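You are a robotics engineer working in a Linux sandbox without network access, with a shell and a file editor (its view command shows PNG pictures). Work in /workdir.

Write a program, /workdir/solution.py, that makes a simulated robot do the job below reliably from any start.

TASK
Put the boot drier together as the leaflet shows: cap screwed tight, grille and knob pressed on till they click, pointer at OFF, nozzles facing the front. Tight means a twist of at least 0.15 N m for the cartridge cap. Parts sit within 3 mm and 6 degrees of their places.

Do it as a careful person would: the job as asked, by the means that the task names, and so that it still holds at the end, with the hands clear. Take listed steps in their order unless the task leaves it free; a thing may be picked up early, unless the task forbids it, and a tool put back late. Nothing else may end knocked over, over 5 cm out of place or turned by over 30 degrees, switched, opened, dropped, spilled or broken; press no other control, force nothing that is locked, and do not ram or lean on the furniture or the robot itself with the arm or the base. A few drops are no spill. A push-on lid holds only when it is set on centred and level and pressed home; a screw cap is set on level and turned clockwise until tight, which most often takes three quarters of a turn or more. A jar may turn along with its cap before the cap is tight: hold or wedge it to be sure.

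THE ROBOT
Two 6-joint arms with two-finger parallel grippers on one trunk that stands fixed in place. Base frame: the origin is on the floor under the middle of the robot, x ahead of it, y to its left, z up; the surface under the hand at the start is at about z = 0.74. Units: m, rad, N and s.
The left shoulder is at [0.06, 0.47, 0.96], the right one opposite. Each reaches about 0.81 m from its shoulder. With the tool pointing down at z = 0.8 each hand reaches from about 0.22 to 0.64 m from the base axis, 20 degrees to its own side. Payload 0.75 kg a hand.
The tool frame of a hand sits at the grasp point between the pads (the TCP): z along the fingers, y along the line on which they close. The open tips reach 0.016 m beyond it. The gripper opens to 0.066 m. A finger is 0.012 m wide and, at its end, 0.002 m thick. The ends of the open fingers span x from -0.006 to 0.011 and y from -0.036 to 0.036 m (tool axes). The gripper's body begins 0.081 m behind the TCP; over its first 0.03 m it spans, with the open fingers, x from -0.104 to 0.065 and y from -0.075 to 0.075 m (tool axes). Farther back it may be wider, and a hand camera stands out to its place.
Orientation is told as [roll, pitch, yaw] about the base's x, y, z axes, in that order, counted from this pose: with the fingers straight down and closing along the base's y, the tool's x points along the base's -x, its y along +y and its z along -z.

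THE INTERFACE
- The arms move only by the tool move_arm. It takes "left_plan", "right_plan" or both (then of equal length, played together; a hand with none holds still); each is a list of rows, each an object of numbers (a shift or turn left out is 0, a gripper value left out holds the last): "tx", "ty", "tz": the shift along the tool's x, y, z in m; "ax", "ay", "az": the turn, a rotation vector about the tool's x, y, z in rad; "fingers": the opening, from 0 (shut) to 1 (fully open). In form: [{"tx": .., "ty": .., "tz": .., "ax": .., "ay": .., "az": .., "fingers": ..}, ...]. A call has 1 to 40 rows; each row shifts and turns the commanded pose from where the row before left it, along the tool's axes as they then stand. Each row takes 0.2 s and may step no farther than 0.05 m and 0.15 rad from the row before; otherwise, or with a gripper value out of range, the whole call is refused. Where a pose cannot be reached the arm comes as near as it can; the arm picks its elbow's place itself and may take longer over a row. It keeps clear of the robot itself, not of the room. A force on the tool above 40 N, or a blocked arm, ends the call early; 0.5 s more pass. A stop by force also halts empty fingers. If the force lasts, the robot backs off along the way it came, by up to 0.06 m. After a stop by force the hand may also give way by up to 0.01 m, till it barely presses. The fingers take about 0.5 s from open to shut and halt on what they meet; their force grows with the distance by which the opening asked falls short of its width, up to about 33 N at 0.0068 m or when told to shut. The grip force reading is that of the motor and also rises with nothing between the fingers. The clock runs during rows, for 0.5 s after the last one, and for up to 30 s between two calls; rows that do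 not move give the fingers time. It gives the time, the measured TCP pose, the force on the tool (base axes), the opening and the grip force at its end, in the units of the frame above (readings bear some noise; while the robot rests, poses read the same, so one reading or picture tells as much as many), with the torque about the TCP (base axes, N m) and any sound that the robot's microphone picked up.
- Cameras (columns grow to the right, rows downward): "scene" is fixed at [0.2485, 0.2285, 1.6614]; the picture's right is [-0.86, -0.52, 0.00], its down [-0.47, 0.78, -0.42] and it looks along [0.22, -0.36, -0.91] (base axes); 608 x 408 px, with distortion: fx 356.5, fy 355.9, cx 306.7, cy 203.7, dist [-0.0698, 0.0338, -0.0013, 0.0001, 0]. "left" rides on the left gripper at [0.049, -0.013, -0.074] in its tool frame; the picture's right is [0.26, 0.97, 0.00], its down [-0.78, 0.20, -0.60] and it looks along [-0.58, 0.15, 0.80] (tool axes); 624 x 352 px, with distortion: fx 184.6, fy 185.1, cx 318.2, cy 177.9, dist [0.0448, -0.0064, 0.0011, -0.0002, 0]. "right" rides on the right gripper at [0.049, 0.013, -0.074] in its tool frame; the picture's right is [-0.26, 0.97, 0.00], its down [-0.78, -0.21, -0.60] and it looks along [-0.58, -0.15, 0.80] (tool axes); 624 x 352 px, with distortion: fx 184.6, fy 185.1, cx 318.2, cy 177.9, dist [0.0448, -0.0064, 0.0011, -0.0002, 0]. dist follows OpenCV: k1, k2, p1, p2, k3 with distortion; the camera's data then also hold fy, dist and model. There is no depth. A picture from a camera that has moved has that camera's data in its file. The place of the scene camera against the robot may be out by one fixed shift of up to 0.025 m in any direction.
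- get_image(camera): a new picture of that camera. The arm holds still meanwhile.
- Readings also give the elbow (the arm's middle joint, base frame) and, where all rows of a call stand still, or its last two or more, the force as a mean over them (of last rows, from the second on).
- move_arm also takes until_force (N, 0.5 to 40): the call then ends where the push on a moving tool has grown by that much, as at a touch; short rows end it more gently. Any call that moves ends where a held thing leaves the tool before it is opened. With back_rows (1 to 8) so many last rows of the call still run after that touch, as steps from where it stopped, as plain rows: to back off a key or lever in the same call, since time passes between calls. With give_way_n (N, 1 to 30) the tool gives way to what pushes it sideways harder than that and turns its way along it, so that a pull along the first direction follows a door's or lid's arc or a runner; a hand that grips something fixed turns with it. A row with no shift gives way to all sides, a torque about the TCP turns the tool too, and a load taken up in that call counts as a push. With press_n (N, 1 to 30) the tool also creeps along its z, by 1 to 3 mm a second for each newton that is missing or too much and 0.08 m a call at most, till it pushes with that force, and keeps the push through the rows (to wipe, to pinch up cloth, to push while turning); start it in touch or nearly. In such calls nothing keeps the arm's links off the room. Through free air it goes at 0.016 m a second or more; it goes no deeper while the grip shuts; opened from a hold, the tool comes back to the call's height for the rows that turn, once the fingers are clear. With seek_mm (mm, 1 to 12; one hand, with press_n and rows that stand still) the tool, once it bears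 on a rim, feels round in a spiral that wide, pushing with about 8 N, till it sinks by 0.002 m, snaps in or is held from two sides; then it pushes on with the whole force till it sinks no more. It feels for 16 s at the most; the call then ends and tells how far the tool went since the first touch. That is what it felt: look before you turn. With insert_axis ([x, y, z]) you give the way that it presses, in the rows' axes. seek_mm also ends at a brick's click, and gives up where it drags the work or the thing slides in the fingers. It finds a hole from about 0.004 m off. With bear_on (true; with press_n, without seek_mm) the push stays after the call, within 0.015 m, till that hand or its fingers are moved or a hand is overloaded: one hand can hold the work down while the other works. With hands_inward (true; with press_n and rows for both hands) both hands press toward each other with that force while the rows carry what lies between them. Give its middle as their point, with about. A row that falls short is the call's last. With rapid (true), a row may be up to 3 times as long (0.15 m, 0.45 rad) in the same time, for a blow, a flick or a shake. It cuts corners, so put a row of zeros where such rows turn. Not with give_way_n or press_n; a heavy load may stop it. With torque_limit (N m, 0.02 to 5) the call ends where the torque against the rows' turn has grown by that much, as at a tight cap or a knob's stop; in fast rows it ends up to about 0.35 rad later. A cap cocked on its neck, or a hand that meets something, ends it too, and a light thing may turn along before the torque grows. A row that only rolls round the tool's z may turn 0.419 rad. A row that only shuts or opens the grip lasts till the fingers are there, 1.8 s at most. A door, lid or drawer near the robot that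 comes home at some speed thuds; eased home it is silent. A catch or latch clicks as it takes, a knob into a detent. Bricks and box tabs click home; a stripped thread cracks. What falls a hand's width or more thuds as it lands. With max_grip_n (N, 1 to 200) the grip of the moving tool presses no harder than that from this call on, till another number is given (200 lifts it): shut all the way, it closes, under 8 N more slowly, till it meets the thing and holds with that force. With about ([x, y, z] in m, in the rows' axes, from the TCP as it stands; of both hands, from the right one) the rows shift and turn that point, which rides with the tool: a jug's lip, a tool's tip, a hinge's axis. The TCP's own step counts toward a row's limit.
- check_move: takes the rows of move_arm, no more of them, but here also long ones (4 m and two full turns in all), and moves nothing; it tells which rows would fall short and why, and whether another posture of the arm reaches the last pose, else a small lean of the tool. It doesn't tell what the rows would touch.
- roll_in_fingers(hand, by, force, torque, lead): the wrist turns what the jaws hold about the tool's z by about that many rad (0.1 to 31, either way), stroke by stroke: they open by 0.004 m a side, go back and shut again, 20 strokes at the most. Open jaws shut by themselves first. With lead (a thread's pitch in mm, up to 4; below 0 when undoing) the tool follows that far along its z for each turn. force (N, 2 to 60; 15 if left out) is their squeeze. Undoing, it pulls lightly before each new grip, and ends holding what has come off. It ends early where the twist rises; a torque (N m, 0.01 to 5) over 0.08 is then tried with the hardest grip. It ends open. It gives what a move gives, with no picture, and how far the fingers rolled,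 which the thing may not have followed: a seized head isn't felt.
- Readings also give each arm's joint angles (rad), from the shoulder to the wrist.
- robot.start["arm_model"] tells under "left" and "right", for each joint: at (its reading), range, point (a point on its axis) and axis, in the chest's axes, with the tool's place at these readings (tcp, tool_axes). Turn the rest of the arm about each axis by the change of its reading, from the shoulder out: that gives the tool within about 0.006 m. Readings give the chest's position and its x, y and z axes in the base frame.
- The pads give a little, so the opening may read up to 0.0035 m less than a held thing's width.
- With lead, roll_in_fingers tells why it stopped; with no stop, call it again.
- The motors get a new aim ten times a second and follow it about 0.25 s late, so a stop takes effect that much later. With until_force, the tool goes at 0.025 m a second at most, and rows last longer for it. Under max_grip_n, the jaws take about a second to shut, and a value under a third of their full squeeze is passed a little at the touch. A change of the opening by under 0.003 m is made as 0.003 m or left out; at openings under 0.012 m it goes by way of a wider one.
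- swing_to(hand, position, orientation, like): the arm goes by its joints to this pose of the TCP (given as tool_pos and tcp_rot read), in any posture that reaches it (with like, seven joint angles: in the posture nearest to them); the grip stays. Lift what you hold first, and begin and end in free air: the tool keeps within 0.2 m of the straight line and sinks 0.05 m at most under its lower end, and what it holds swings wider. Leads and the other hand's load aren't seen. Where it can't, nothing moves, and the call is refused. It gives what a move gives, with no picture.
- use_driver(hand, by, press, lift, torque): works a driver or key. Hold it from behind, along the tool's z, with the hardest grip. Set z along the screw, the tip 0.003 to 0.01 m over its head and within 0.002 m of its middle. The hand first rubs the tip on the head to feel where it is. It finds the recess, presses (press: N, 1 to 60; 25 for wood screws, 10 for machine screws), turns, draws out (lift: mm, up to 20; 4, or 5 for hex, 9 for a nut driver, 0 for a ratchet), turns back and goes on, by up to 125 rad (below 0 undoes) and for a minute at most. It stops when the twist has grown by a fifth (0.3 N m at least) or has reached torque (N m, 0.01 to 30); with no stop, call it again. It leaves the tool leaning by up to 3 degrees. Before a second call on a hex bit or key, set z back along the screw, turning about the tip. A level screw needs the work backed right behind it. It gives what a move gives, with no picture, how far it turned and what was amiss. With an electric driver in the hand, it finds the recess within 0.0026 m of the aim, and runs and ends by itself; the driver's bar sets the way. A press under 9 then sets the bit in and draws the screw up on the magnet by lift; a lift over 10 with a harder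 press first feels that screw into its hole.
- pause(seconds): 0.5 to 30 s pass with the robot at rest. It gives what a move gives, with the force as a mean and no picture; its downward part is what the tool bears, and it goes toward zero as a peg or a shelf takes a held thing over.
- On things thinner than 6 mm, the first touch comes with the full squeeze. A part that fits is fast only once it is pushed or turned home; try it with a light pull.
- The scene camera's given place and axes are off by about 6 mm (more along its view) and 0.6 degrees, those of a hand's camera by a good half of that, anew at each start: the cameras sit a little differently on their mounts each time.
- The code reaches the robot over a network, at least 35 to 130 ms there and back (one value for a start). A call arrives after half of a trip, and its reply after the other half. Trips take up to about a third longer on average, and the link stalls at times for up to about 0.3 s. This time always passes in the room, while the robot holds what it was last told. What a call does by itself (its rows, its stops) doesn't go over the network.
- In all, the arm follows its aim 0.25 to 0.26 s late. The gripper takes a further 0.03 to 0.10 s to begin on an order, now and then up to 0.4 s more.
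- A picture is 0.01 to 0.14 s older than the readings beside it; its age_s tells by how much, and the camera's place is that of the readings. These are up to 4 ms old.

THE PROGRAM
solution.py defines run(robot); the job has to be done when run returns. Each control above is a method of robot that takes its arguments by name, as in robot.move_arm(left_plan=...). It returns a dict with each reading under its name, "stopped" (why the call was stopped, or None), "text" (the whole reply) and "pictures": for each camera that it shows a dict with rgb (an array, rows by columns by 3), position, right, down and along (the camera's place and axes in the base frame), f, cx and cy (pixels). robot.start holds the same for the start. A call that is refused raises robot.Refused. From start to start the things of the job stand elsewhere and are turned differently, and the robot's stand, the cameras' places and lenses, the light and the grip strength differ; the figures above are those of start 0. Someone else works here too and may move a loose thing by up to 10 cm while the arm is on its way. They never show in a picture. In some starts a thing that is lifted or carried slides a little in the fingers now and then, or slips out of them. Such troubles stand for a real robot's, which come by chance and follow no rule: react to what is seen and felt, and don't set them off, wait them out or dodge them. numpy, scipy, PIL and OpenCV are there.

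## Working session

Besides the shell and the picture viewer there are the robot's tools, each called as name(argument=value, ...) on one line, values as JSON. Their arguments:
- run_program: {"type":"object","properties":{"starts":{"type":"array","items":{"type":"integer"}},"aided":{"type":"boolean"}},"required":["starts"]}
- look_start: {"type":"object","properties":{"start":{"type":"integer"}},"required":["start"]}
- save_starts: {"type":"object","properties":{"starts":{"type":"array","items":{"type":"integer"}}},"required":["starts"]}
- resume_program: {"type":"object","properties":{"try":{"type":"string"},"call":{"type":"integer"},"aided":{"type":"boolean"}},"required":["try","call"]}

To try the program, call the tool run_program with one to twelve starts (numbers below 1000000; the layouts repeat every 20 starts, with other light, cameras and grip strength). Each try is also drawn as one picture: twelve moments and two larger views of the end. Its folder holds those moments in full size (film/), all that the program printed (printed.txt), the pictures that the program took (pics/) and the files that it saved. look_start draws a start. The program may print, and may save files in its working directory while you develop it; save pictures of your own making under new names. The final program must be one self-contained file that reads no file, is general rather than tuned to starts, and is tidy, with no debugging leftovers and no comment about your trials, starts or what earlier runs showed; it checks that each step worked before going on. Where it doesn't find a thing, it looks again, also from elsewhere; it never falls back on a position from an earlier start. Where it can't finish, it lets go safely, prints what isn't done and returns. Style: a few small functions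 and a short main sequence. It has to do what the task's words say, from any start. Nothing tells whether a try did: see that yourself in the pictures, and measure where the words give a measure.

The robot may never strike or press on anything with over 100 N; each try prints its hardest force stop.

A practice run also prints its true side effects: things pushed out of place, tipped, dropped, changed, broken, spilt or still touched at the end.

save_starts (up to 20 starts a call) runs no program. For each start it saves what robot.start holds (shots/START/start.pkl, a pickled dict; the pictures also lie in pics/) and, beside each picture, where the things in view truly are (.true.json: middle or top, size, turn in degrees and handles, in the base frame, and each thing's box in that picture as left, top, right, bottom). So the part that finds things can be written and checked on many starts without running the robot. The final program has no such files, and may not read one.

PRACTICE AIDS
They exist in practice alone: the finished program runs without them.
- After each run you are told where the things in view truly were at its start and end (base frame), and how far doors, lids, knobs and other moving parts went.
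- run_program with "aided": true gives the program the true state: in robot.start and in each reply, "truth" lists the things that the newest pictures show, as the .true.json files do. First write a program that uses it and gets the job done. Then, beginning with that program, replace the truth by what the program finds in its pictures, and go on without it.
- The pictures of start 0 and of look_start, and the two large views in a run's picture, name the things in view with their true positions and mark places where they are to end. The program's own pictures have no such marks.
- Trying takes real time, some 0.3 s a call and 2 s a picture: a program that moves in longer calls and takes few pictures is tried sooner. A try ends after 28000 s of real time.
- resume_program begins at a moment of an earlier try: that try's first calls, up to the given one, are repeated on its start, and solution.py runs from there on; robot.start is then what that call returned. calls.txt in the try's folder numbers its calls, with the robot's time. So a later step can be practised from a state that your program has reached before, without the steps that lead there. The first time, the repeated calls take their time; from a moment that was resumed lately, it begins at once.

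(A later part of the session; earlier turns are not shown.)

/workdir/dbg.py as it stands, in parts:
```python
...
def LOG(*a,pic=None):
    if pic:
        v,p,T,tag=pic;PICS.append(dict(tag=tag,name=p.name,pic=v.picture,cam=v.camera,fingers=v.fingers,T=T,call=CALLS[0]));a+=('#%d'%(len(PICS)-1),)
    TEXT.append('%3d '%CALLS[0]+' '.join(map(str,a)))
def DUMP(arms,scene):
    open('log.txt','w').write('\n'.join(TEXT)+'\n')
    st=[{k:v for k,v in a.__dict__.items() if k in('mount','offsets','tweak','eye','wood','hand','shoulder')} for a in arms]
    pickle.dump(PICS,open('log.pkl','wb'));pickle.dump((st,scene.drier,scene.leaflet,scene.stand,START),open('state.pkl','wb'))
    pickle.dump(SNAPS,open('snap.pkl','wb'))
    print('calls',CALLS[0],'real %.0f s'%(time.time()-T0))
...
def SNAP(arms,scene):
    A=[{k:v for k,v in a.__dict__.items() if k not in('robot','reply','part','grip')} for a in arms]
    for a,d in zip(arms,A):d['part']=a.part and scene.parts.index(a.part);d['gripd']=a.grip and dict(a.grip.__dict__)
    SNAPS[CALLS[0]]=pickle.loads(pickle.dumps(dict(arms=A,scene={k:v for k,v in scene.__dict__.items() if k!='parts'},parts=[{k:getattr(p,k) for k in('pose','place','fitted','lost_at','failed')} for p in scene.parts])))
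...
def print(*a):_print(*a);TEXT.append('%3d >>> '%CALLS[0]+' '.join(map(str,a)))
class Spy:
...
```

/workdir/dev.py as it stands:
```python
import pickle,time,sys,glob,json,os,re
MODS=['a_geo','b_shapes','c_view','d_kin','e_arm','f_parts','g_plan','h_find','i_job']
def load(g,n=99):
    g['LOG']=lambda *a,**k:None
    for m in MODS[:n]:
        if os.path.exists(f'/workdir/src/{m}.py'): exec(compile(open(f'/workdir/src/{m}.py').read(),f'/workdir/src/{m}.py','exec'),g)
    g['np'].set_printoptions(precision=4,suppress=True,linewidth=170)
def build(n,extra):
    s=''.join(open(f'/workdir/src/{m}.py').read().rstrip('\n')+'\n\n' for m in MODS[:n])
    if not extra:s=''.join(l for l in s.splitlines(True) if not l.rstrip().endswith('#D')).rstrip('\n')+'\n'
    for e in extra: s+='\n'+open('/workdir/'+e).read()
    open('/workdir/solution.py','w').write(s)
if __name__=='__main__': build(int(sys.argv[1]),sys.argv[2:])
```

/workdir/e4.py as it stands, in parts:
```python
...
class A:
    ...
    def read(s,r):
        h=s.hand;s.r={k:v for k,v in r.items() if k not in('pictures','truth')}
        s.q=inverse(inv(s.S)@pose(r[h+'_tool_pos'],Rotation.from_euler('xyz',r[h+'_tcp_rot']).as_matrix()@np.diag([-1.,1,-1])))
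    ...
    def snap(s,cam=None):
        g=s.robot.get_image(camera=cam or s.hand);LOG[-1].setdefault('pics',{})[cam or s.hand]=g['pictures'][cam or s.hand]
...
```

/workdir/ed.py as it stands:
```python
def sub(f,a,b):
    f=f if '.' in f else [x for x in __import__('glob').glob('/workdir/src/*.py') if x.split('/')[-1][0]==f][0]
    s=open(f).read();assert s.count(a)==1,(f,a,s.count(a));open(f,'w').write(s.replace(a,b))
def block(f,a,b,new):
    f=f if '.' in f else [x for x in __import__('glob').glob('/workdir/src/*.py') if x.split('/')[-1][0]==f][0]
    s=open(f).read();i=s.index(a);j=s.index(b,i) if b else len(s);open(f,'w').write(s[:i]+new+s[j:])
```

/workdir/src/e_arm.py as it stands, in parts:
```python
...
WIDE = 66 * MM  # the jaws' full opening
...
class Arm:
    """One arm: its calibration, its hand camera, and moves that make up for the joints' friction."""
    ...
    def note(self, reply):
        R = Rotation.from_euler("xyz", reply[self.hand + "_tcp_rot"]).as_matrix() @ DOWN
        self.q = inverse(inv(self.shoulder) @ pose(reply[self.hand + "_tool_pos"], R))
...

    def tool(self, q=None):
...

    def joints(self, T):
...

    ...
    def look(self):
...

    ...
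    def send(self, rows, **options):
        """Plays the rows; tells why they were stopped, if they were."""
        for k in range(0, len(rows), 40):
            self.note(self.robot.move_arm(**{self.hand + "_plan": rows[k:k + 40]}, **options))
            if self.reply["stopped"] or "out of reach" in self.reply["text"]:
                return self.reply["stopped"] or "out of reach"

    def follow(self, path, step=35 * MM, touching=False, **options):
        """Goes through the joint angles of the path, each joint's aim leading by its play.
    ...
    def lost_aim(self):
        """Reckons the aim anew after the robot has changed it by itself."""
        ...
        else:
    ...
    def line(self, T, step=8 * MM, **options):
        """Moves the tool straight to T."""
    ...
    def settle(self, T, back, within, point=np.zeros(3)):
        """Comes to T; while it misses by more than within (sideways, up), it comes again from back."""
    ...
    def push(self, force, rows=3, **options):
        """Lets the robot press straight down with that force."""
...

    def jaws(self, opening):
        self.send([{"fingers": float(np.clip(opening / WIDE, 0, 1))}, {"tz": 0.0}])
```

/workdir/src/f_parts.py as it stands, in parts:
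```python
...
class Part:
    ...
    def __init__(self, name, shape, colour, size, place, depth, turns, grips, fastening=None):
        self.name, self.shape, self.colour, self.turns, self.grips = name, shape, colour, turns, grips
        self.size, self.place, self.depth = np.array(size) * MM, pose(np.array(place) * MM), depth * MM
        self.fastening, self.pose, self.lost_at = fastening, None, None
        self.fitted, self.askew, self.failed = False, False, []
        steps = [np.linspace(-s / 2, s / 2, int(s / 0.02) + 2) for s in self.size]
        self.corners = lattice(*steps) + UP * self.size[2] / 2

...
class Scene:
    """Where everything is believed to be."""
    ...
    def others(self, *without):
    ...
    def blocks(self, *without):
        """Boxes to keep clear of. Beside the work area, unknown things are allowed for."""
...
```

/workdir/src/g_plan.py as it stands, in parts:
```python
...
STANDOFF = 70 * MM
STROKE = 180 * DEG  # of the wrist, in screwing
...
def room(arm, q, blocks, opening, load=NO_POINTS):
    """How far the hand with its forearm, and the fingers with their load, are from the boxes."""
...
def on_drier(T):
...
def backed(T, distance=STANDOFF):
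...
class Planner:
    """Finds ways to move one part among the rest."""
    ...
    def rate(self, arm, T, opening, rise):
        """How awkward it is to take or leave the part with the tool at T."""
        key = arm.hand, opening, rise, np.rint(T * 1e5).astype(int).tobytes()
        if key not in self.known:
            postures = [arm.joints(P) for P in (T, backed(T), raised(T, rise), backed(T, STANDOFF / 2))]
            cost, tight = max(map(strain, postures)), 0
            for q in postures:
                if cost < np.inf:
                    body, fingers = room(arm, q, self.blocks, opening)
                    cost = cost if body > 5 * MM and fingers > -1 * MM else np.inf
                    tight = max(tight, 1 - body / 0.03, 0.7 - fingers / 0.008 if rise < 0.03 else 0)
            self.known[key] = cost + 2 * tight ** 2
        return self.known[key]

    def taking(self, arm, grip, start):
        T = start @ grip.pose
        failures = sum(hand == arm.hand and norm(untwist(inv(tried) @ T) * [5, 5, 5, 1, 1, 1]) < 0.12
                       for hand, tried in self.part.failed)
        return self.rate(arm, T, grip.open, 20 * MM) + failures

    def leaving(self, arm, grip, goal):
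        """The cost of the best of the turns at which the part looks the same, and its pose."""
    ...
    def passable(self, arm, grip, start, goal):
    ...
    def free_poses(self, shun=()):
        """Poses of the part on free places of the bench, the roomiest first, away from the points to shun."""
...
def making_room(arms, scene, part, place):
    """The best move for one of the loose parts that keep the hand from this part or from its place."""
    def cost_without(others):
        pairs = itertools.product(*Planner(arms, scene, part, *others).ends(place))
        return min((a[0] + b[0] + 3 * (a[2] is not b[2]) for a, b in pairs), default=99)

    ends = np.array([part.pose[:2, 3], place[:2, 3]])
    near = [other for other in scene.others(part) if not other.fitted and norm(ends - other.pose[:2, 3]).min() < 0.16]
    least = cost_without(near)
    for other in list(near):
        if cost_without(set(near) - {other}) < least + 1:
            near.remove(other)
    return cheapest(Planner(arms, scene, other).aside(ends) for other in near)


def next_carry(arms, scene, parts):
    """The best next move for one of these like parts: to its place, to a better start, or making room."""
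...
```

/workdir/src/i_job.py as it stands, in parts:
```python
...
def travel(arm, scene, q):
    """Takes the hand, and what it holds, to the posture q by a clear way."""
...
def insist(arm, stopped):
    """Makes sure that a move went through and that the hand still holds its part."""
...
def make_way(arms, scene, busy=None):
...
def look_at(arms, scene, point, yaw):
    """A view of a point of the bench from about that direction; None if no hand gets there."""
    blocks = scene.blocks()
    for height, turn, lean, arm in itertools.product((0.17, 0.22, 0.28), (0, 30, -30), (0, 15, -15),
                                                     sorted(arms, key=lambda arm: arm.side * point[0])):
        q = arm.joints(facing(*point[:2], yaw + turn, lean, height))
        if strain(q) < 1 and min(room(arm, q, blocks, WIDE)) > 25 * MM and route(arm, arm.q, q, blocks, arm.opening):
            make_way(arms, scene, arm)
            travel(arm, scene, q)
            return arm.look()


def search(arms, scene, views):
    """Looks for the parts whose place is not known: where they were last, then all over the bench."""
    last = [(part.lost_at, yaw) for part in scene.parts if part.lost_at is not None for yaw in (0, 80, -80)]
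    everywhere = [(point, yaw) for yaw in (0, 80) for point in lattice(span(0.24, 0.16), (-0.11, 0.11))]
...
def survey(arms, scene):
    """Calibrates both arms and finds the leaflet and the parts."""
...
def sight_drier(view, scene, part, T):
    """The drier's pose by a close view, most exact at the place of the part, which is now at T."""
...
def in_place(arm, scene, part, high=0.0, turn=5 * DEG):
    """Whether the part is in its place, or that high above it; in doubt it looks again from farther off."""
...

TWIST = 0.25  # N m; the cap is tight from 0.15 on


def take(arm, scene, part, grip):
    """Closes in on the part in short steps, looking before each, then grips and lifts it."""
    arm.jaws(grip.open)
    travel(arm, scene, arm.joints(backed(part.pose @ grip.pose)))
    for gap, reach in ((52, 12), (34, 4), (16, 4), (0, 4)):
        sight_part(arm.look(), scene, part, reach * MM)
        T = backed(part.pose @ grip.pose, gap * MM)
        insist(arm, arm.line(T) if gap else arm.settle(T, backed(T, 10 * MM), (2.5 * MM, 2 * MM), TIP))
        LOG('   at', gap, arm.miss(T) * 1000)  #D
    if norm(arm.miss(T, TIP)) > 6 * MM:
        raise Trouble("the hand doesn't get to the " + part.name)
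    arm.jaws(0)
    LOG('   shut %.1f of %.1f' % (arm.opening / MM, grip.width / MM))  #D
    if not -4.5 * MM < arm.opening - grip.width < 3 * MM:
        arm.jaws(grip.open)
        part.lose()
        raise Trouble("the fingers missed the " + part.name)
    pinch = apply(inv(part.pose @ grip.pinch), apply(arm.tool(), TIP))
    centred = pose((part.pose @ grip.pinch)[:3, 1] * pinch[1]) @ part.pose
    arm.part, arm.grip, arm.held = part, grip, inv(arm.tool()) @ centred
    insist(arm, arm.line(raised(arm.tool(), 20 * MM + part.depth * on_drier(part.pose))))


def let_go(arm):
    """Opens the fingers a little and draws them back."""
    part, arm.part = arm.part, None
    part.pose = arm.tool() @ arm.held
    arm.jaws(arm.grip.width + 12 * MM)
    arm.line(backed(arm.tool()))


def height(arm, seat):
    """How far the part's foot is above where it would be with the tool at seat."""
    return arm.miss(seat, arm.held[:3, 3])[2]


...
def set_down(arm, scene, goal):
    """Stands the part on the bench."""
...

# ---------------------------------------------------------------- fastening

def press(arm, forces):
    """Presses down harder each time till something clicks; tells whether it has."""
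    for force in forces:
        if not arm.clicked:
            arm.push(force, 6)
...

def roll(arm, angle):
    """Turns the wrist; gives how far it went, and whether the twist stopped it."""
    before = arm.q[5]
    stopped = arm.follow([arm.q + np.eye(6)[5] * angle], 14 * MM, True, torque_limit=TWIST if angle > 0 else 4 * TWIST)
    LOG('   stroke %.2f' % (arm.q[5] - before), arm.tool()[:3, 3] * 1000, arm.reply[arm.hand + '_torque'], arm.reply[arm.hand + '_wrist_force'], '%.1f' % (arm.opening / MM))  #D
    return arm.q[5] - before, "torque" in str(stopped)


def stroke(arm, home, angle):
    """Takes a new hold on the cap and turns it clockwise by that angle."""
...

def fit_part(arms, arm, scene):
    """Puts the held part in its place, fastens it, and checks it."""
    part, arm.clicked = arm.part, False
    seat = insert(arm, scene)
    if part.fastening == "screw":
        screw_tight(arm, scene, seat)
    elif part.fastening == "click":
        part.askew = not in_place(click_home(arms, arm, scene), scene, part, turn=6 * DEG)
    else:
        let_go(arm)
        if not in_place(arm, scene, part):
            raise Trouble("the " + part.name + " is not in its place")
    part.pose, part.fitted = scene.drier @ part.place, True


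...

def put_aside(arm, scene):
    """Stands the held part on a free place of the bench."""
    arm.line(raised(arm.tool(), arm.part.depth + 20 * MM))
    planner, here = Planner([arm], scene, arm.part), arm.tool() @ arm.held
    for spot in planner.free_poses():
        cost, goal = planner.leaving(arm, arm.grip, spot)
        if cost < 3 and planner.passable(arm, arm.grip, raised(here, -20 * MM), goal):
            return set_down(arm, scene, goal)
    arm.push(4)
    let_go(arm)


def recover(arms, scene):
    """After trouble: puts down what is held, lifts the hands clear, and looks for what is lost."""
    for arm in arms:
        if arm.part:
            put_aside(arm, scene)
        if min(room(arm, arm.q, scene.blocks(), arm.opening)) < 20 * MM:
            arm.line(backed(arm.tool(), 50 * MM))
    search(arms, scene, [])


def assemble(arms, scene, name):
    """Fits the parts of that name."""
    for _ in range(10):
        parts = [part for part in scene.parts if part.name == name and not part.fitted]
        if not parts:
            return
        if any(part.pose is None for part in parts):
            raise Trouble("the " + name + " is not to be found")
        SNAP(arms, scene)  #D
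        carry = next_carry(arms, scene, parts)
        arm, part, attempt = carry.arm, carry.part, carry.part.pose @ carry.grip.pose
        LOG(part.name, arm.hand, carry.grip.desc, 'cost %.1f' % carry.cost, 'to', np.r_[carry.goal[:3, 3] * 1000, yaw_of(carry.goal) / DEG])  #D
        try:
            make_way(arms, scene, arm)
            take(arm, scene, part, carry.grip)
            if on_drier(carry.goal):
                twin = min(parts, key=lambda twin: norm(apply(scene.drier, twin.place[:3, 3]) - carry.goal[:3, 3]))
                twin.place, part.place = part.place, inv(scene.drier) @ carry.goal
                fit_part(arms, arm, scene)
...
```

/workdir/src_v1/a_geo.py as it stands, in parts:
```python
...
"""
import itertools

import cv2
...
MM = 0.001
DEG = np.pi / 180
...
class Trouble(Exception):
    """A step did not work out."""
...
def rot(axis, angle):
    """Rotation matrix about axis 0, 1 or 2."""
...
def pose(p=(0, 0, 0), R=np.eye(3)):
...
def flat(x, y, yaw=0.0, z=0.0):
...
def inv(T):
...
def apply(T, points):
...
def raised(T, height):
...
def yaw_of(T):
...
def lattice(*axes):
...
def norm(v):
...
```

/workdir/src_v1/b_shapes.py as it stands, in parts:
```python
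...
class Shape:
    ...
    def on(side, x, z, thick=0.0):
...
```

View /workdir/v/a.png

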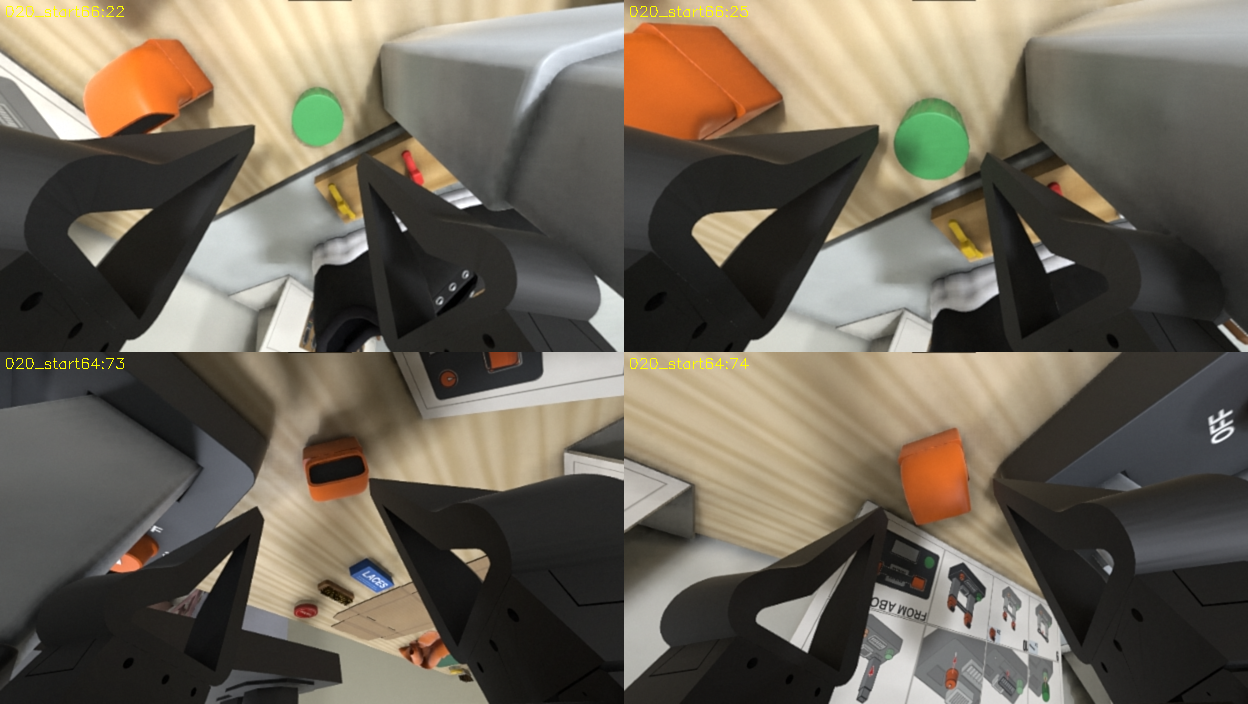

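```bash
cd /workdir; cat > t29.py <<'EOF'
from dev import *
load(globals(),9)
exec(open('x0.py').read())
class R:pass
def get(run,call):
    S=pickle.load(open(f'runs/{run}/snap.pkl','rb'))[call]
    scene=Scene();scene.__dict__.update(S['scene'])
    for p,d in zip(scene.parts,S['parts']):p.__dict__.update(d)
    arms=[]
    for s in S['arms']:
        a=object.__new__(Arm);a.__dict__.update(s);arms.append(a)
    return arms,scene
if __name__=='__main__':
  for run,call,i in (('020_start66',124,0),('020_start66',136,0),('020_start64',332,1)):
    arms,scene=get(run,call);a=arms[i];T=a.tool()
    print(run,call,'q',a.q.round(2),'tool',T[:3,3]*1000,'room',np.array(room(a,a.q,scene.blocks(),a.opening))*1000)
    for p in scene.parts:
        top=apply(inv(T)@p.pose,lattice([-p.size[0]/2,p.size[0]/2],[-p.size[1]/2,p.size[1]/2],[p.size[2]]))*1000
        if p.size[2]>0.06 or p.name=='brace':
            if norm(top[:,:2]).min()<150:print('  ',p.name,p.fitted,top.round(0).tolist())
    print('  leaflet top',apply(inv(T)@scene.leaflet@pose(R=rot(0,-20*DEG)),lattice([-.21,0,.21],[0],[.305])).round(3).tolist())
EOF
python3 t29.py
```

```text
020_start66 124 q [-0.48  0.43  2.01 -0.05  0.72 -1.27] tool [-268.3535   26.8029   40.1048] room [6.869  1.7443]
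   air duct False [[61.0, 33.0, -121.0], [79.0, 64.0, -121.0], [18.0, 58.0, -121.0], [36.0, 89.0, -122.0]]
   shoe nozzle False [[-34.0, -123.0, -26.0], [-0.0, -151.0, -26.0], [-3.0, -84.0, -27.0], [31.0, -112.0, -27.0]]
  leaflet top [[-0.15, -0.249, -0.24], [-0.0, -0.397, -0.237], [0.149, -0.544, -0.234]]
020_start66 136 q [-0.48  0.44  2.01 -0.06  0.72 -1.26] tool [-267.6465   26.165    39.0409] room [6.3864 1.4221]
   air duct False [[61.0, 33.0, -121.0], [79.0, 64.0, -122.0], [18.0, 58.0, -122.0], [36.0, 89.0, -122.0]]
   shoe nozzle False [[-36.0, -123.0, -28.0], [-1.0, -151.0, -27.0], [-4.0, -84.0, -28.0], [30.0, -112.0, -28.0]]
  leaflet top [[-0.15, -0.247, -0.242], [-0.001, -0.396, -0.239], [0.147, -0.544, -0.236]]
020_start64 332 q [0.61 0.97 0.74 0.03 1.5  2.7 ] tool [156.6207 108.6625 102.3611] room [-2.9147 11.3333]
   air duct True [[12.0, -71.0, -91.0], [-6.0, -102.0, -89.0], [55.0, -96.0, -94.0], [37.0, -127.0, -92.0]]
   brace True [[13.0, -68.0, -71.0], [-7.0, -103.0, -69.0], [197.0, -175.0, -85.0], [177.0, -210.0, -83.0]]
   shoe nozzle False [[2.0, 41.0, 33.0], [-42.0, 39.0, 37.0], [4.0, -9.0, 34.0], [-40.0, -11.0, 37.0]]
  leaflet top [[0.393, -0.025, -0.217], [0.212, 0.08, -0.203], [0.031, 0.185, -0.188]]
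```

```bash
cd /workdir; cp -r src src_v2; cat > e12.py <<'EOF'
from ed import *
sub('a','import itertools\n','import contextlib\nimport itertools\n')
sub('e','''            self.note(self.robot.move_arm(**{self.hand + "_plan": rows[k:k + 40]}, **options))
''','''            try:
                self.note(self.robot.move_arm(**{self.hand + "_plan": rows[k:k + 40]}, **options))
            except self.robot.Refused as refusal:
                raise Trouble("a move was refused: " + str(refusal))
''')
sub('e','''    def jaws(self, opening):
        self.send([{"fingers": float(np.clip(opening / WIDE, 0, 1))}, {"tz": 0.0}])
''','''    def roll(self, angle, torque):
        """Turns the wrist till the twist grows by torque; gives how far it went, and whether the twist stopped it."""
        before, count = self.q[5], int(abs(angle) / 0.085) + 1
        stopped = self.send([{"az": angle / count}] * count + [{"tz": 0.0}], torque_limit=torque)
        self.aim, self.way[5] = self.aim + np.eye(6)[5] * angle, np.sign(angle)
        if stopped:
            self.lost_aim()
        LOG('   stroke %.2f' % (self.q[5] - before), self.tool()[:3, 3] * 1000, self.reply[self.hand + '_torque'], self.reply[self.hand + '_wrist_force'], '%.1f' % (self.opening / MM))  #D
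        return self.q[5] - before, "torque" in str(stopped)

    def jaws(self, opening):
        self.send([{"fingers": float(np.clip(opening / WIDE, 0, 1))}, {"tz": 0.0}])

    def holds(self, grip):
        return -4.5 * MM < self.opening - grip.width < 3 * MM
''')
sub('f','self.fitted, self.askew, self.failed = False, False, []','self.fitted, self.amiss, self.failed = False, False, []  # amiss: fast on the drier, but not right')
sub('g','''            postures = [arm.joints(P) for P in (T, backed(T), raised(T, rise), backed(T, STANDOFF / 2))]
''','''            poses = [backed(T, gap) for gap in np.linspace(0, STANDOFF, 5)] + [raised(T, rise)]
            postures = [arm.joints(P) for P in poses]
''')
sub('g','tight = max(tight, 1 - body / 0.03, 0.7 - fingers / 0.008 if rise < 0.03 else 0)','tight = max(tight, 1 - body / 0.03, 2 - body / 0.01, 0.7 - fingers / 0.008 if rise < 0.03 else 0)')
sub('g','20 * MM) + failures','20 * MM) + 2 * failures')
sub('g','if not other.fitted and norm(ends - other.pose[:2, 3]).min() < 0.16]','\n            if not (other.fitted or other.amiss) and norm(ends - other.pose[:2, 3]).min() < 0.16]')
sub('g','scene.others(part) \n','scene.others(part)\n')
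sub('i','if not -4.5 * MM < arm.opening - grip.width < 3 * MM:','if not arm.holds(grip):')
block('i','def let_go(arm):','def height(','''def draw_back(arm):
    """Opens the fingers a little and draws them back."""
    arm.jaws(arm.grip.width + 12 * MM)
    arm.line(backed(arm.tool()))


def let_go(arm):
    arm.part.pose, arm.part = arm.tool() @ arm.held, None
    draw_back(arm)


''')
sub('i','''TWIST = 0.25  # N m; the cap is tight from 0.15 on


''','')
sub('i','''# ---------------------------------------------------------------- fastening

''','''# ---------------------------------------------------------------- fastening

TWIST = 0.25  # N m; the cap is tight from 0.15 on


''')
block('i','def roll(arm, angle):','def fit_part(','''def stroke(arm, scene, part, angle):
    """Takes a new hold on the cap, looking for it if the last hold failed, and turns it clockwise."""
    for _ in range(3):
        if not arm.holds(arm.grip):
            draw_back(arm)
            part.pose = sight_drier(arm.look(), scene, part, part.pose) @ part.place
        start = part.pose @ flat(0, 0, angle / 2) @ arm.grip.pose
        arm.jaws(arm.grip.width + 14 * MM)
        arm.follow([arm.joints(raised(start, 10 * MM))])
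        arm.settle(start, raised(start, 10 * MM), (1.5 * MM, 3.5 * MM))
        arm.jaws(0)
        if arm.holds(arm.grip):
            return arm.roll(angle, TWIST if angle > 0 else 4 * TWIST)
    raise Trouble("the fingers don't get hold of the " + part.name)


def screw_tight(arm, scene, seat):
    """Turns the cap till it stands up to the twist in two holds; a cap that doesn't get down is undone."""
    part, arm.part = arm.part, None
    part.pose, part.amiss = seat @ arm.held, True
    turned, stops = arm.roll(STROKE / 2, TWIST) if seat[2, 2] < -np.cos(2.5 * DEG) else (0, 0)
    for _ in range(9):
        if stops < 2:
            turn, stopped = stroke(arm, scene, part, 0.4 if stops else STROKE)
            turned, stops = turned + turn, (stops + 1) * stopped
    draw_back(arm)
    if not (in_place(arm, scene, part) and stops == 2):
        for _ in range(min(int(turned / STROKE) + 2, 5)):
            stroke(arm, scene, part, -STROKE)
        draw_back(arm)
        in_place(arm, scene, part)
        part.amiss = False
        raise Trouble("the " + part.name + " doesn't screw down")
    part.amiss = False


''')
sub('i','part.askew = not in_place','part.amiss = not in_place')
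block('i','def put_aside(',None,'''def put_aside(arm, scene):
    """Stands the held part on a free place of the bench."""
    insist(arm, arm.line(raised(arm.tool(), arm.part.depth + 20 * MM)))
    planner, here = Planner([arm], scene, arm.part), arm.tool() @ arm.held
    for spot in planner.free_poses():
        cost, goal = planner.leaving(arm, arm.grip, spot)
        if cost < 3 and planner.passable(arm, arm.grip, raised(here, -20 * MM), goal):
            return set_down(arm, scene, goal)


def free_hand(arm, scene):
    """Puts down what the hand holds, and draws it back from what it is near."""
    if arm.part:
        with contextlib.suppress(Trouble):
            put_aside(arm, scene)
    if arm.part:
        arm.push(4)
        let_go(arm)
    if min(room(arm, arm.q, scene.blocks(), arm.opening)) < 20 * MM:
        arm.jaws(arm.opening + 6 * MM)
        arm.line(backed(arm.tool(), 50 * MM))


def carry_out(arms, scene, carry, twins):
    """Takes a part, and fits it or stands it on the bench."""
    arm, part, attempt = carry.arm, carry.part, carry.part.pose @ carry.grip.pose
    LOG(part.name, arm.hand, carry.grip.desc, 'cost %.1f' % carry.cost, 'to', np.r_[carry.goal[:3, 3] * 1000, yaw_of(carry.goal) / DEG])  #D
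    part.failed.append((arm.hand, attempt))
    make_way(arms, scene, arm)
    take(arm, scene, part, carry.grip)
    if on_drier(carry.goal):
        twin = min(twins, key=lambda twin: norm(apply(scene.drier, twin.place[:3, 3]) - carry.goal[:3, 3]))
        twin.place, part.place = part.place, inv(scene.drier) @ carry.goal
        fit_part(arms, arm, scene)
    else:
        set_down(arm, scene, carry.goal)
    part.failed.pop()


def assemble(arms, scene, name):
    """Fits the parts of that name; after a mishap it frees the hands, looks for what is lost, and goes on."""
    for _ in range(12):
        parts = [part for part in scene.parts if part.name == name and not (part.fitted or part.amiss)]
        if not parts:
            return
        if any(part.pose is None for part in parts):
            search(arms, scene, [])
        if any(part.pose is None for part in parts):
            raise Trouble("the " + name + " is not to be found")
        SNAP(arms, scene)  #D
        carry = next_carry(arms, scene, parts)
        try:
            carry_out(arms, scene, carry, parts)
        except Trouble as trouble:
            print("Trying again:", trouble)
            SNAP(arms, scene)  #D
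            for arm in arms:
                free_hand(arm, scene)
            search(arms, scene, [])
    raise Trouble("the " + name + " could not be fitted")


def withdraw(arm, scene):
    """Leaves the hand empty and clear of everything."""
    for _ in range(3):
        with contextlib.suppress(Trouble):
            free_hand(arm, scene)
            return make_way([arm], scene)


def run(robot):
    robot = Spy(robot)  #D
    arms, scene = [Arm(robot, hand) for hand in ("left", "right")], Scene()
    try:
        survey(arms, scene)
        for name in dict.fromkeys(part.name for part in scene.parts):
            assemble(arms, scene, name)
    except Trouble as trouble:
        print("Stopped:", trouble)
    finally:  #D
        DUMP(arms, scene)  #D
    for arm in arms:
        withdraw(arm, scene)
    undone = [part.name for part in scene.parts if not part.fitted or part.amiss]
    print("Not done: " + ", ".join(undone) if undone else "The boot drier is put together.")
''')
sub('i','''            make_way(arms, scene, arm)
            travel(arm, scene, q)
            return arm.look()
''','''            try:
                make_way(arms, scene, arm)
                travel(arm, scene, q)
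                return arm.look()
            except Trouble as trouble:
                print("Looking from elsewhere:", trouble)
                return None
''')
EOF
python3 e12.py; cat t9.py; cat src/h_find.py
```

```text
from dev import *
load(globals(),9)
import truth
class FR:
    def __init__(s,k):s.start=pickle.load(open(f'shots/{k}/start.pkl','rb'))
Arm.locate_eye=lambda s,p:None
KEY={'filter':'pleated air filter','grille':'filter grille','cartridge':'scent cartridge','cap':'cartridge cap','drip catcher':'drip catcher','knob':'timer knob','air duct':'air duct','brace':'duct brace','shoe nozzle':'shoe nozzle'}
def setup(k):
    r=FR(k);arms=[Arm(r,h) for h in('left','right')];T=truth.things(k);b=[t for t in T if t['name']=='boot drier base'][0]
    B=flat(*b['centre'][:2],b['yaw']*DEG)
    for a in arms:a.mount=inv(B)@a.mount;a.q=resting(a)
    P=lambda t,y=0:inv(B)@flat(*t['centre'][:2],(t['yaw']+y)*DEG)
    sc=Scene();lf=[t for t in T if t['name']=='leaflet']
    front=np.mean([apply(arm.mount@inv(arm.shoulder),[0.165,0,BENCH]) for arm in arms],0)
    sc.stand=flat(*front[:2],np.arctan2(*(arms[1].mount-arms[0].mount)[1::-1,3]))
    used=[]
    for p in sc.parts:
        c=sorted([t for t in T if t['name']==KEY[p.name] and t not in used],key=lambda t:-t['centre'][1])
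        if c:p.pose=P(c[0],17 if p.name=='knob' else 0);used.append(c[0])
    sc.leaflet=P(lf[0])@flat(0,-0.0825) if lf else flat(0,0.19)
    return arms,sc
def show(c): return '%s %s%+d%s%s%s %.1f'%(c.part.name[:4].strip() if ' ' not in c.part.name else c.part.name.split()[1][:4],c.arm.hand[0],round(c.grip.lean/DEG),'*'*int(abs(c.grip.pinch[:2,3]).max()>0.003),'' if on_drier(c.goal) else ' VIA%d,%d'%tuple(c.goal[:2,3]*1000),'',c.cost)
if __name__=='__main__':
  for k in map(int,sys.argv[1:]) if sys.argv[1:] else range(20):
    arms,sc=setup(k);s='%2d '%k;t=time.time()
    for p in sc.parts:
        if p.pose is None:s+='(no %s) '%p.name;p.pose=p.place;p.fitted=True
    for name in dict.fromkeys(p.name for p in sc.parts):
        for _ in range(6):
            parts=[p for p in sc.parts if p.name==name and not p.fitted]
            if not parts:break
            try:c=next_carry(arms,sc,parts)
            except Trouble:
                s+='NONE %s | '%name
                for p in parts:p.pose=p.place;p.fitted=True
                break
            if c.cost>1.5 or not on_drier(c.goal):s+=show(c)+' | '
            c.part.pose=c.goal
            if on_drier(c.goal):
                twin=min(parts,key=lambda tw:norm(tw.place[:3,3]-c.goal[:3,3]));twin.place=c.part.place;c.part.place=c.goal;c.part.fitted=True
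    print(s,'%.0fs'%(time.time()-t),flush=True)

# ---------------------------------------------------------------- finding the drier

LOOSE = [20 * MM] * 3 + [0.1] * 3


def facing(x, y, yaw, lean, height=0.24):
    """A tool pose at that height from which the point x, y of the bench is in good view.

    At yaw 0 the camera looks to the back; angles are in degrees.
    """
    R = rot(2, (90 + yaw) * DEG) @ rot(1, -lean * DEG) @ DOWN
    return pose(np.array([x, y, 0]) + R[:, 2] * height / R[2, 2], R)


def search_drier(view, around, reach, turn):
    """The drier's best fit within so much of a pose; None if it is not in view."""
    guesses = [around @ flat(0, 0, yaw) for yaw in span(turn, 4 * DEG)]
    shifts = lattice(span(reach, 5 * MM), span(reach, 5 * MM), span(15 * MM, 15 * MM))
    likely = likely_poses([view], BASE, guesses, shifts, keep=6, blur=2.5, cull=reach < 0.06)
    fit = best_fit(view, BASE, likely, LOOSE, reaches=(8, 6, 4, 3, 2, 2))
    return fit if fit.score > 0.5 and fit.count > 120 else None


def first_sight(arm):
    """Looks for the drier ahead of the robot, and moves the arm's frame onto it."""
    for x, y, turn in ((0.42, 0, 12), (0.34, 0, 12), (0.5, 0, 24), (0.42, 0.12, 44), (0.42, -0.12, 44)):
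        ahead = flat(x, y, -90 * DEG)
        arm.follow([arm.joints(ahead @ facing(-0.13 * arm.side, -0.01, -10 * arm.side, 5, 0.33))])
        picture = arm.picture()
        fit = search_drier(arm.view(picture), ahead, 0.13, turn * DEG)
        if fit:
            camera = inv(fit.pose) @ arm.view(picture).camera
            arm.mount = inv(flat(*fit.pose[:2, 3], yaw_of(fit.pose))) @ arm.mount
            return picture, (arm.q, camera, fit.weight)
    raise Trouble("the drier's base is not to be seen")


def tour(arm):
    """Calibrates the arm on the drier while it takes pictures of its side of the bench."""
    picture, sighting = first_sight(arm)
    shots, sightings = [(picture, arm.q)], [sighting]
    arm.calibrate(sightings)
    for x, y, yaw, lean in ((0.1, -0.1, 0, -5), (0.2, -0.05, 40, 0), (0.2, 0.03, 90, 5), (0.03, 0.13, 55, 18),
                            (0.18, 0.14, 0, 8), (0.15, 0.02, -60, -10)):
        T = facing(-x * arm.side, y, -yaw * arm.side, lean)
        q = lifted(arm.joints(T), 0)
        arm.follow([q])
        shots.append((arm.picture(), arm.q))
        view = arm.view(*shots[-1])
        fit = search_drier(view, np.eye(4), 0.04, 4 * DEG)
        if fit:
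            sightings.append((arm.q, inv(fit.pose) @ view.camera, fit.weight))
            arm.calibrate(sightings)
    sightings = []
    for picture, q in shots:
        view = arm.view(picture, q)
        fit = Fit(view, BASE, np.eye(4), LOOSE, reaches=(5, 3, 2, 2))
        if fit.score > 0.6 and fit.count > 120:
            sightings.append((q, inv(fit.pose) @ view.camera, fit.weight))
    arm.calibrate(sightings)
    bench = lattice(span(0.3, 0.01), span(0.15, 0.01), [0])
    views = [arm.view(*shot) for shot in shots]
    arm.wood = np.median(np.concatenate([view.lookup(view.hue(), bench[view.sees(bench, DECK)]) for view in views]), 0)
    return [arm.view(*shot) for shot in shots]


# ---------------------------------------------------------------- finding the parts

CELL = 4 * MM
LAYER = 10 * MM
AREA = span(0.4, CELL), np.arange(-0.24, 0.3, CELL)


def best_views(views, shape, T, screens, count):
    """The views that show most of the shape at T."""
    points = apply(T, shape.a[::max(1, len(shape.a) // 40)])
    worth = [view.sees(points, screens).mean() / norm(points.mean(0) - view.camera[:3, 3]) for view in views]
    return [views[k] for k in np.argsort(worth)[::-1][:count] if worth[k] > 0]


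def agreement(views, shape, T, slack, screens):
    """How well the shape at T fits the views, from 0 to 1, and its pose by all of them."""
    fits = [Fit(view, shape, T, slack, screens, reaches=(3, 2, 2)) for view in views]
    worth = np.array([fit.score * fit.count for fit in fits])
    step = worth @ [untwist(inv(T) @ fit.pose) for fit in fits] / (worth.sum() + 1e-9) if fits else np.zeros(6)
    return worth.sum() / (sum(fit.count for fit in fits) + 8), T @ twist(step)


def find_leaflet(views, scene):
    """The leaflet's pose; without a good fit, it is taken to stand right behind the drier."""
    screens, middle = scene.screens(), flat(0, 0.19)
    views = best_views(views, LEAFLET, middle, screens, 6)
    likely = likely_poses(views, LEAFLET, [middle @ flat(0, 0, yaw) for yaw in span(9 * DEG, 3 * DEG)],
                          lattice(span(0.2, 8 * MM), span(0.08, 6 * MM), [0]), screens, blur=3, cull=False)
    score, T = max((agreement(views, LEAFLET, T, [6 * MM, 6 * MM, MM, 0.003, 0.003, 0.03], screens) for T in likely),
                   key=lambda pair: pair[0])
    LOG('leaflet %.2f' % score, T[:2, 3] * 1000)  #D
    return T if score > 0.36 else flat(0, 0.13)


def colour_space(views, scene):
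    """For every cell above the bench, how grey, green and orange it looks from all sides."""
    cells = lattice(*AREA, np.arange(17) * LAYER).astype(np.float32)
    total, count = 0, 0.3
    for view in views:
        behind = view.shows(apply(inv(view.camera), apply(scene.drier, DECK)))
        vivid = view.colour_maps().max(2, initial=0, where=[False, True, True])
        weight = view.clear() * np.maximum(1 - behind, vivid)
        seen = view.lookup(np.dstack([view.colour_maps() * weight[..., None], weight]), cells)
        total, count = total + seen[:, :3], count + seen[:, 3:]
    return (total / count).reshape(len(AREA[0]), len(AREA[1]), -1, 3)


def coloured_like(space, part, rest):
    """For every place on the bench: how well the part, resting so, matches the colours, and at which turn."""
    body, ways = apply(rest, part.shape.samples(48)), circle(1, 0, n=16)
    half = np.abs(body).max(0) + 12 * MM
    rim = np.clip(ways * half * 1.25, -half, half)
    points, weights = np.r_[body, rim], np.r_[np.full(len(body), 0.6 / len(body)), np.full(len(rim), -0.4 / len(rim))]
    padded = np.pad(space[..., part.colour], [(40, 40), (40, 40), (0, 0)])
    yaws, (nx, ny) = np.arange(0, 2 * np.pi / min(part.turns, 2), 6 * MM / half[:2].max()), space.shape[:2]
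    merit = np.zeros((len(yaws), nx, ny), np.float32)
    for layer, yaw in zip(merit, yaws):
        for (i, j, k), weight in zip(np.rint(points @ rot(2, yaw).T / [CELL, CELL, LAYER]).astype(int), weights):
            layer += weight * padded[40 + i:40 + i + nx, 40 + j:40 + j + ny, np.clip(k, 0, space.shape[2] - 1)]
    return merit.max(0).ravel(), yaws[merit.argmax(0)].ravel()


def find_part(views, space, scene, part):
    """The likeliest pose of the part on a free piece of the bench, and how sure that is."""
    places, screens, rest = lattice(*AREA, [0]), scene.screens(part), np.eye(4)
    merit, yaws = coloured_like(space, part, rest)
    merit[scene.elbow_room(places, part) < part.size.min() / 2 - 4 * MM] = -1
    best = 0, None
    for _ in range(8):
        k = merit.argmax()
        if 0.4 + merit[k] > max(0.5, best[0] + 0.35):
            guess = flat(*places[k, :2], yaws[k]) @ rest
            near = best_views(views, part.shape, guess, screens, 4)
            turns = span(4 * DEG, 2 * DEG) if part.size[0] > 0.2 else np.arange(0, 360 / part.turns, 12) * DEG
            likely = likely_poses(near, part.shape, [guess @ flat(0, 0, turn) for turn in turns],
                                  lattice(*[span(12 * MM, 2 * MM)] * 2, [0]), screens, keep=2)
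            for T in likely:
                score, T = agreement(near, part.shape, T, [2 * MM, 2 * MM, MM, 0.005, 0.005, 0.1], screens)
                score *= min(1, 0.4 + merit[k]) * (1 if abs(T[0, 3]) < 0.34 else 0.7)
                best = max(best, (score, T), key=lambda pair: pair[0])
        merit[norm(places - places[k]) < 25 * MM] = -1
    return best


def find_missing(views, scene):
    """Looks in the views for all parts whose place is not known, the large ones first."""
    space = colour_space(views, scene)
    for part in sorted(scene.parts, key=lambda part: -part.size.prod()):
        if part.pose is None:
            score, T = find_part(views, space, scene, part)
            LOG('  find', part.name, '%.2f' % score, T is not None and np.r_[T[:3, 3] * 1000, yaw_of(T) / DEG])  #D
            if score > 0.47:
                part.pose, part.lost_at = T, None
```

```bash
cd /workdir; (OMP_NUM_THREADS=1 OPENBLAS_NUM_THREADS=1 python3 t9.py 0 1 2 3 4 5 6 7 8 9 > o1.txt 2>&1 &  OMP_NUM_THREADS=1 OPENBLAS_NUM_THREADS=1 python3 t9.py 10 11 12 13 14 15 16 17 18 19 > o2.txt 2>&1; wait); cat o1.txt o2.txt
```

```text
 0 gril l-22* 2.1 | cap l-15 VIA-40,-180 0.4 | brac r+22* 2.9 | nozz r-8 VIA280,60 0.5 |  36s
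 1 (no cartridge) filt l+0* 3.0 | gril l+0* 1.5 | brac l-8* VIA-280,60 2.9 |  15s
 2 filt r+22* 3.4 | brac r+0* VIA200,120 2.9 |  27s
 3 filt l-22* 1.6 | duct l-28 VIA-280,120 1.2 | brac r+22* 2.0 |  27s
 4 nozz r+8 VIA280,20 0.4 |  24s
 5 brac l+22 1.5 |  8s
 6 cap l-15 VIA-280,120 0.6 | brac l+0* VIA-280,120 3.1 |  15s
 7 gril l+0 VIA-160,-180 0.4 | duct l+35 1.7 | nozz l-15 VIA-280,-140 3.6 | nozz l-35 1.7 |  24s
 8 filt l-15* 1.5 | brac r+8* VIA280,-80 3.8 |  13s
 9 duct l+42 1.9 | nozz r+15 VIA280,-20 2.1 | nozz r-35 1.7 |  18s
10 brac l+0* VIA-280,0 2.6 | nozz r-22 2.7 |  44s
11 duct l+15 VIA-280,40 1.9 |  45s
12 brac l+0* VIA-280,-40 2.8 |  12s
13  6s
14 filt l-22* 1.9 | brac r-8* VIA280,0 2.8 | nozz l+0 VIA-240,20 0.6 | nozz r+15 3.3 |  59s
15 gril l-15 VIA-140,-140 0.9 | nozz l+0 VIA-280,-60 2.7 | nozz l-35 1.6 |  48s
16 brac r+8* VIA280,0 2.8 |  13s
17 gril l+35* 1.6 | cap l-8 VIA-280,-20 0.2 | brac r-22* 1.7 | nozz r-22 2.7 |  32s
18 brac l+0* VIA-220,-60 3.0 | nozz r+15 2.2 |  15s
19 gril l+28* 1.8 | cart l+35 1.6 | brac r+0 VIA100,-200 2.1 | brac r-35* 1.9 |  11s
```

```bash
cd /workdir; python3 dev.py 9 dbg.py; python3 -c "import ast;ast.parse(open('solution.py').read())"
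```

```text
(no output)
```

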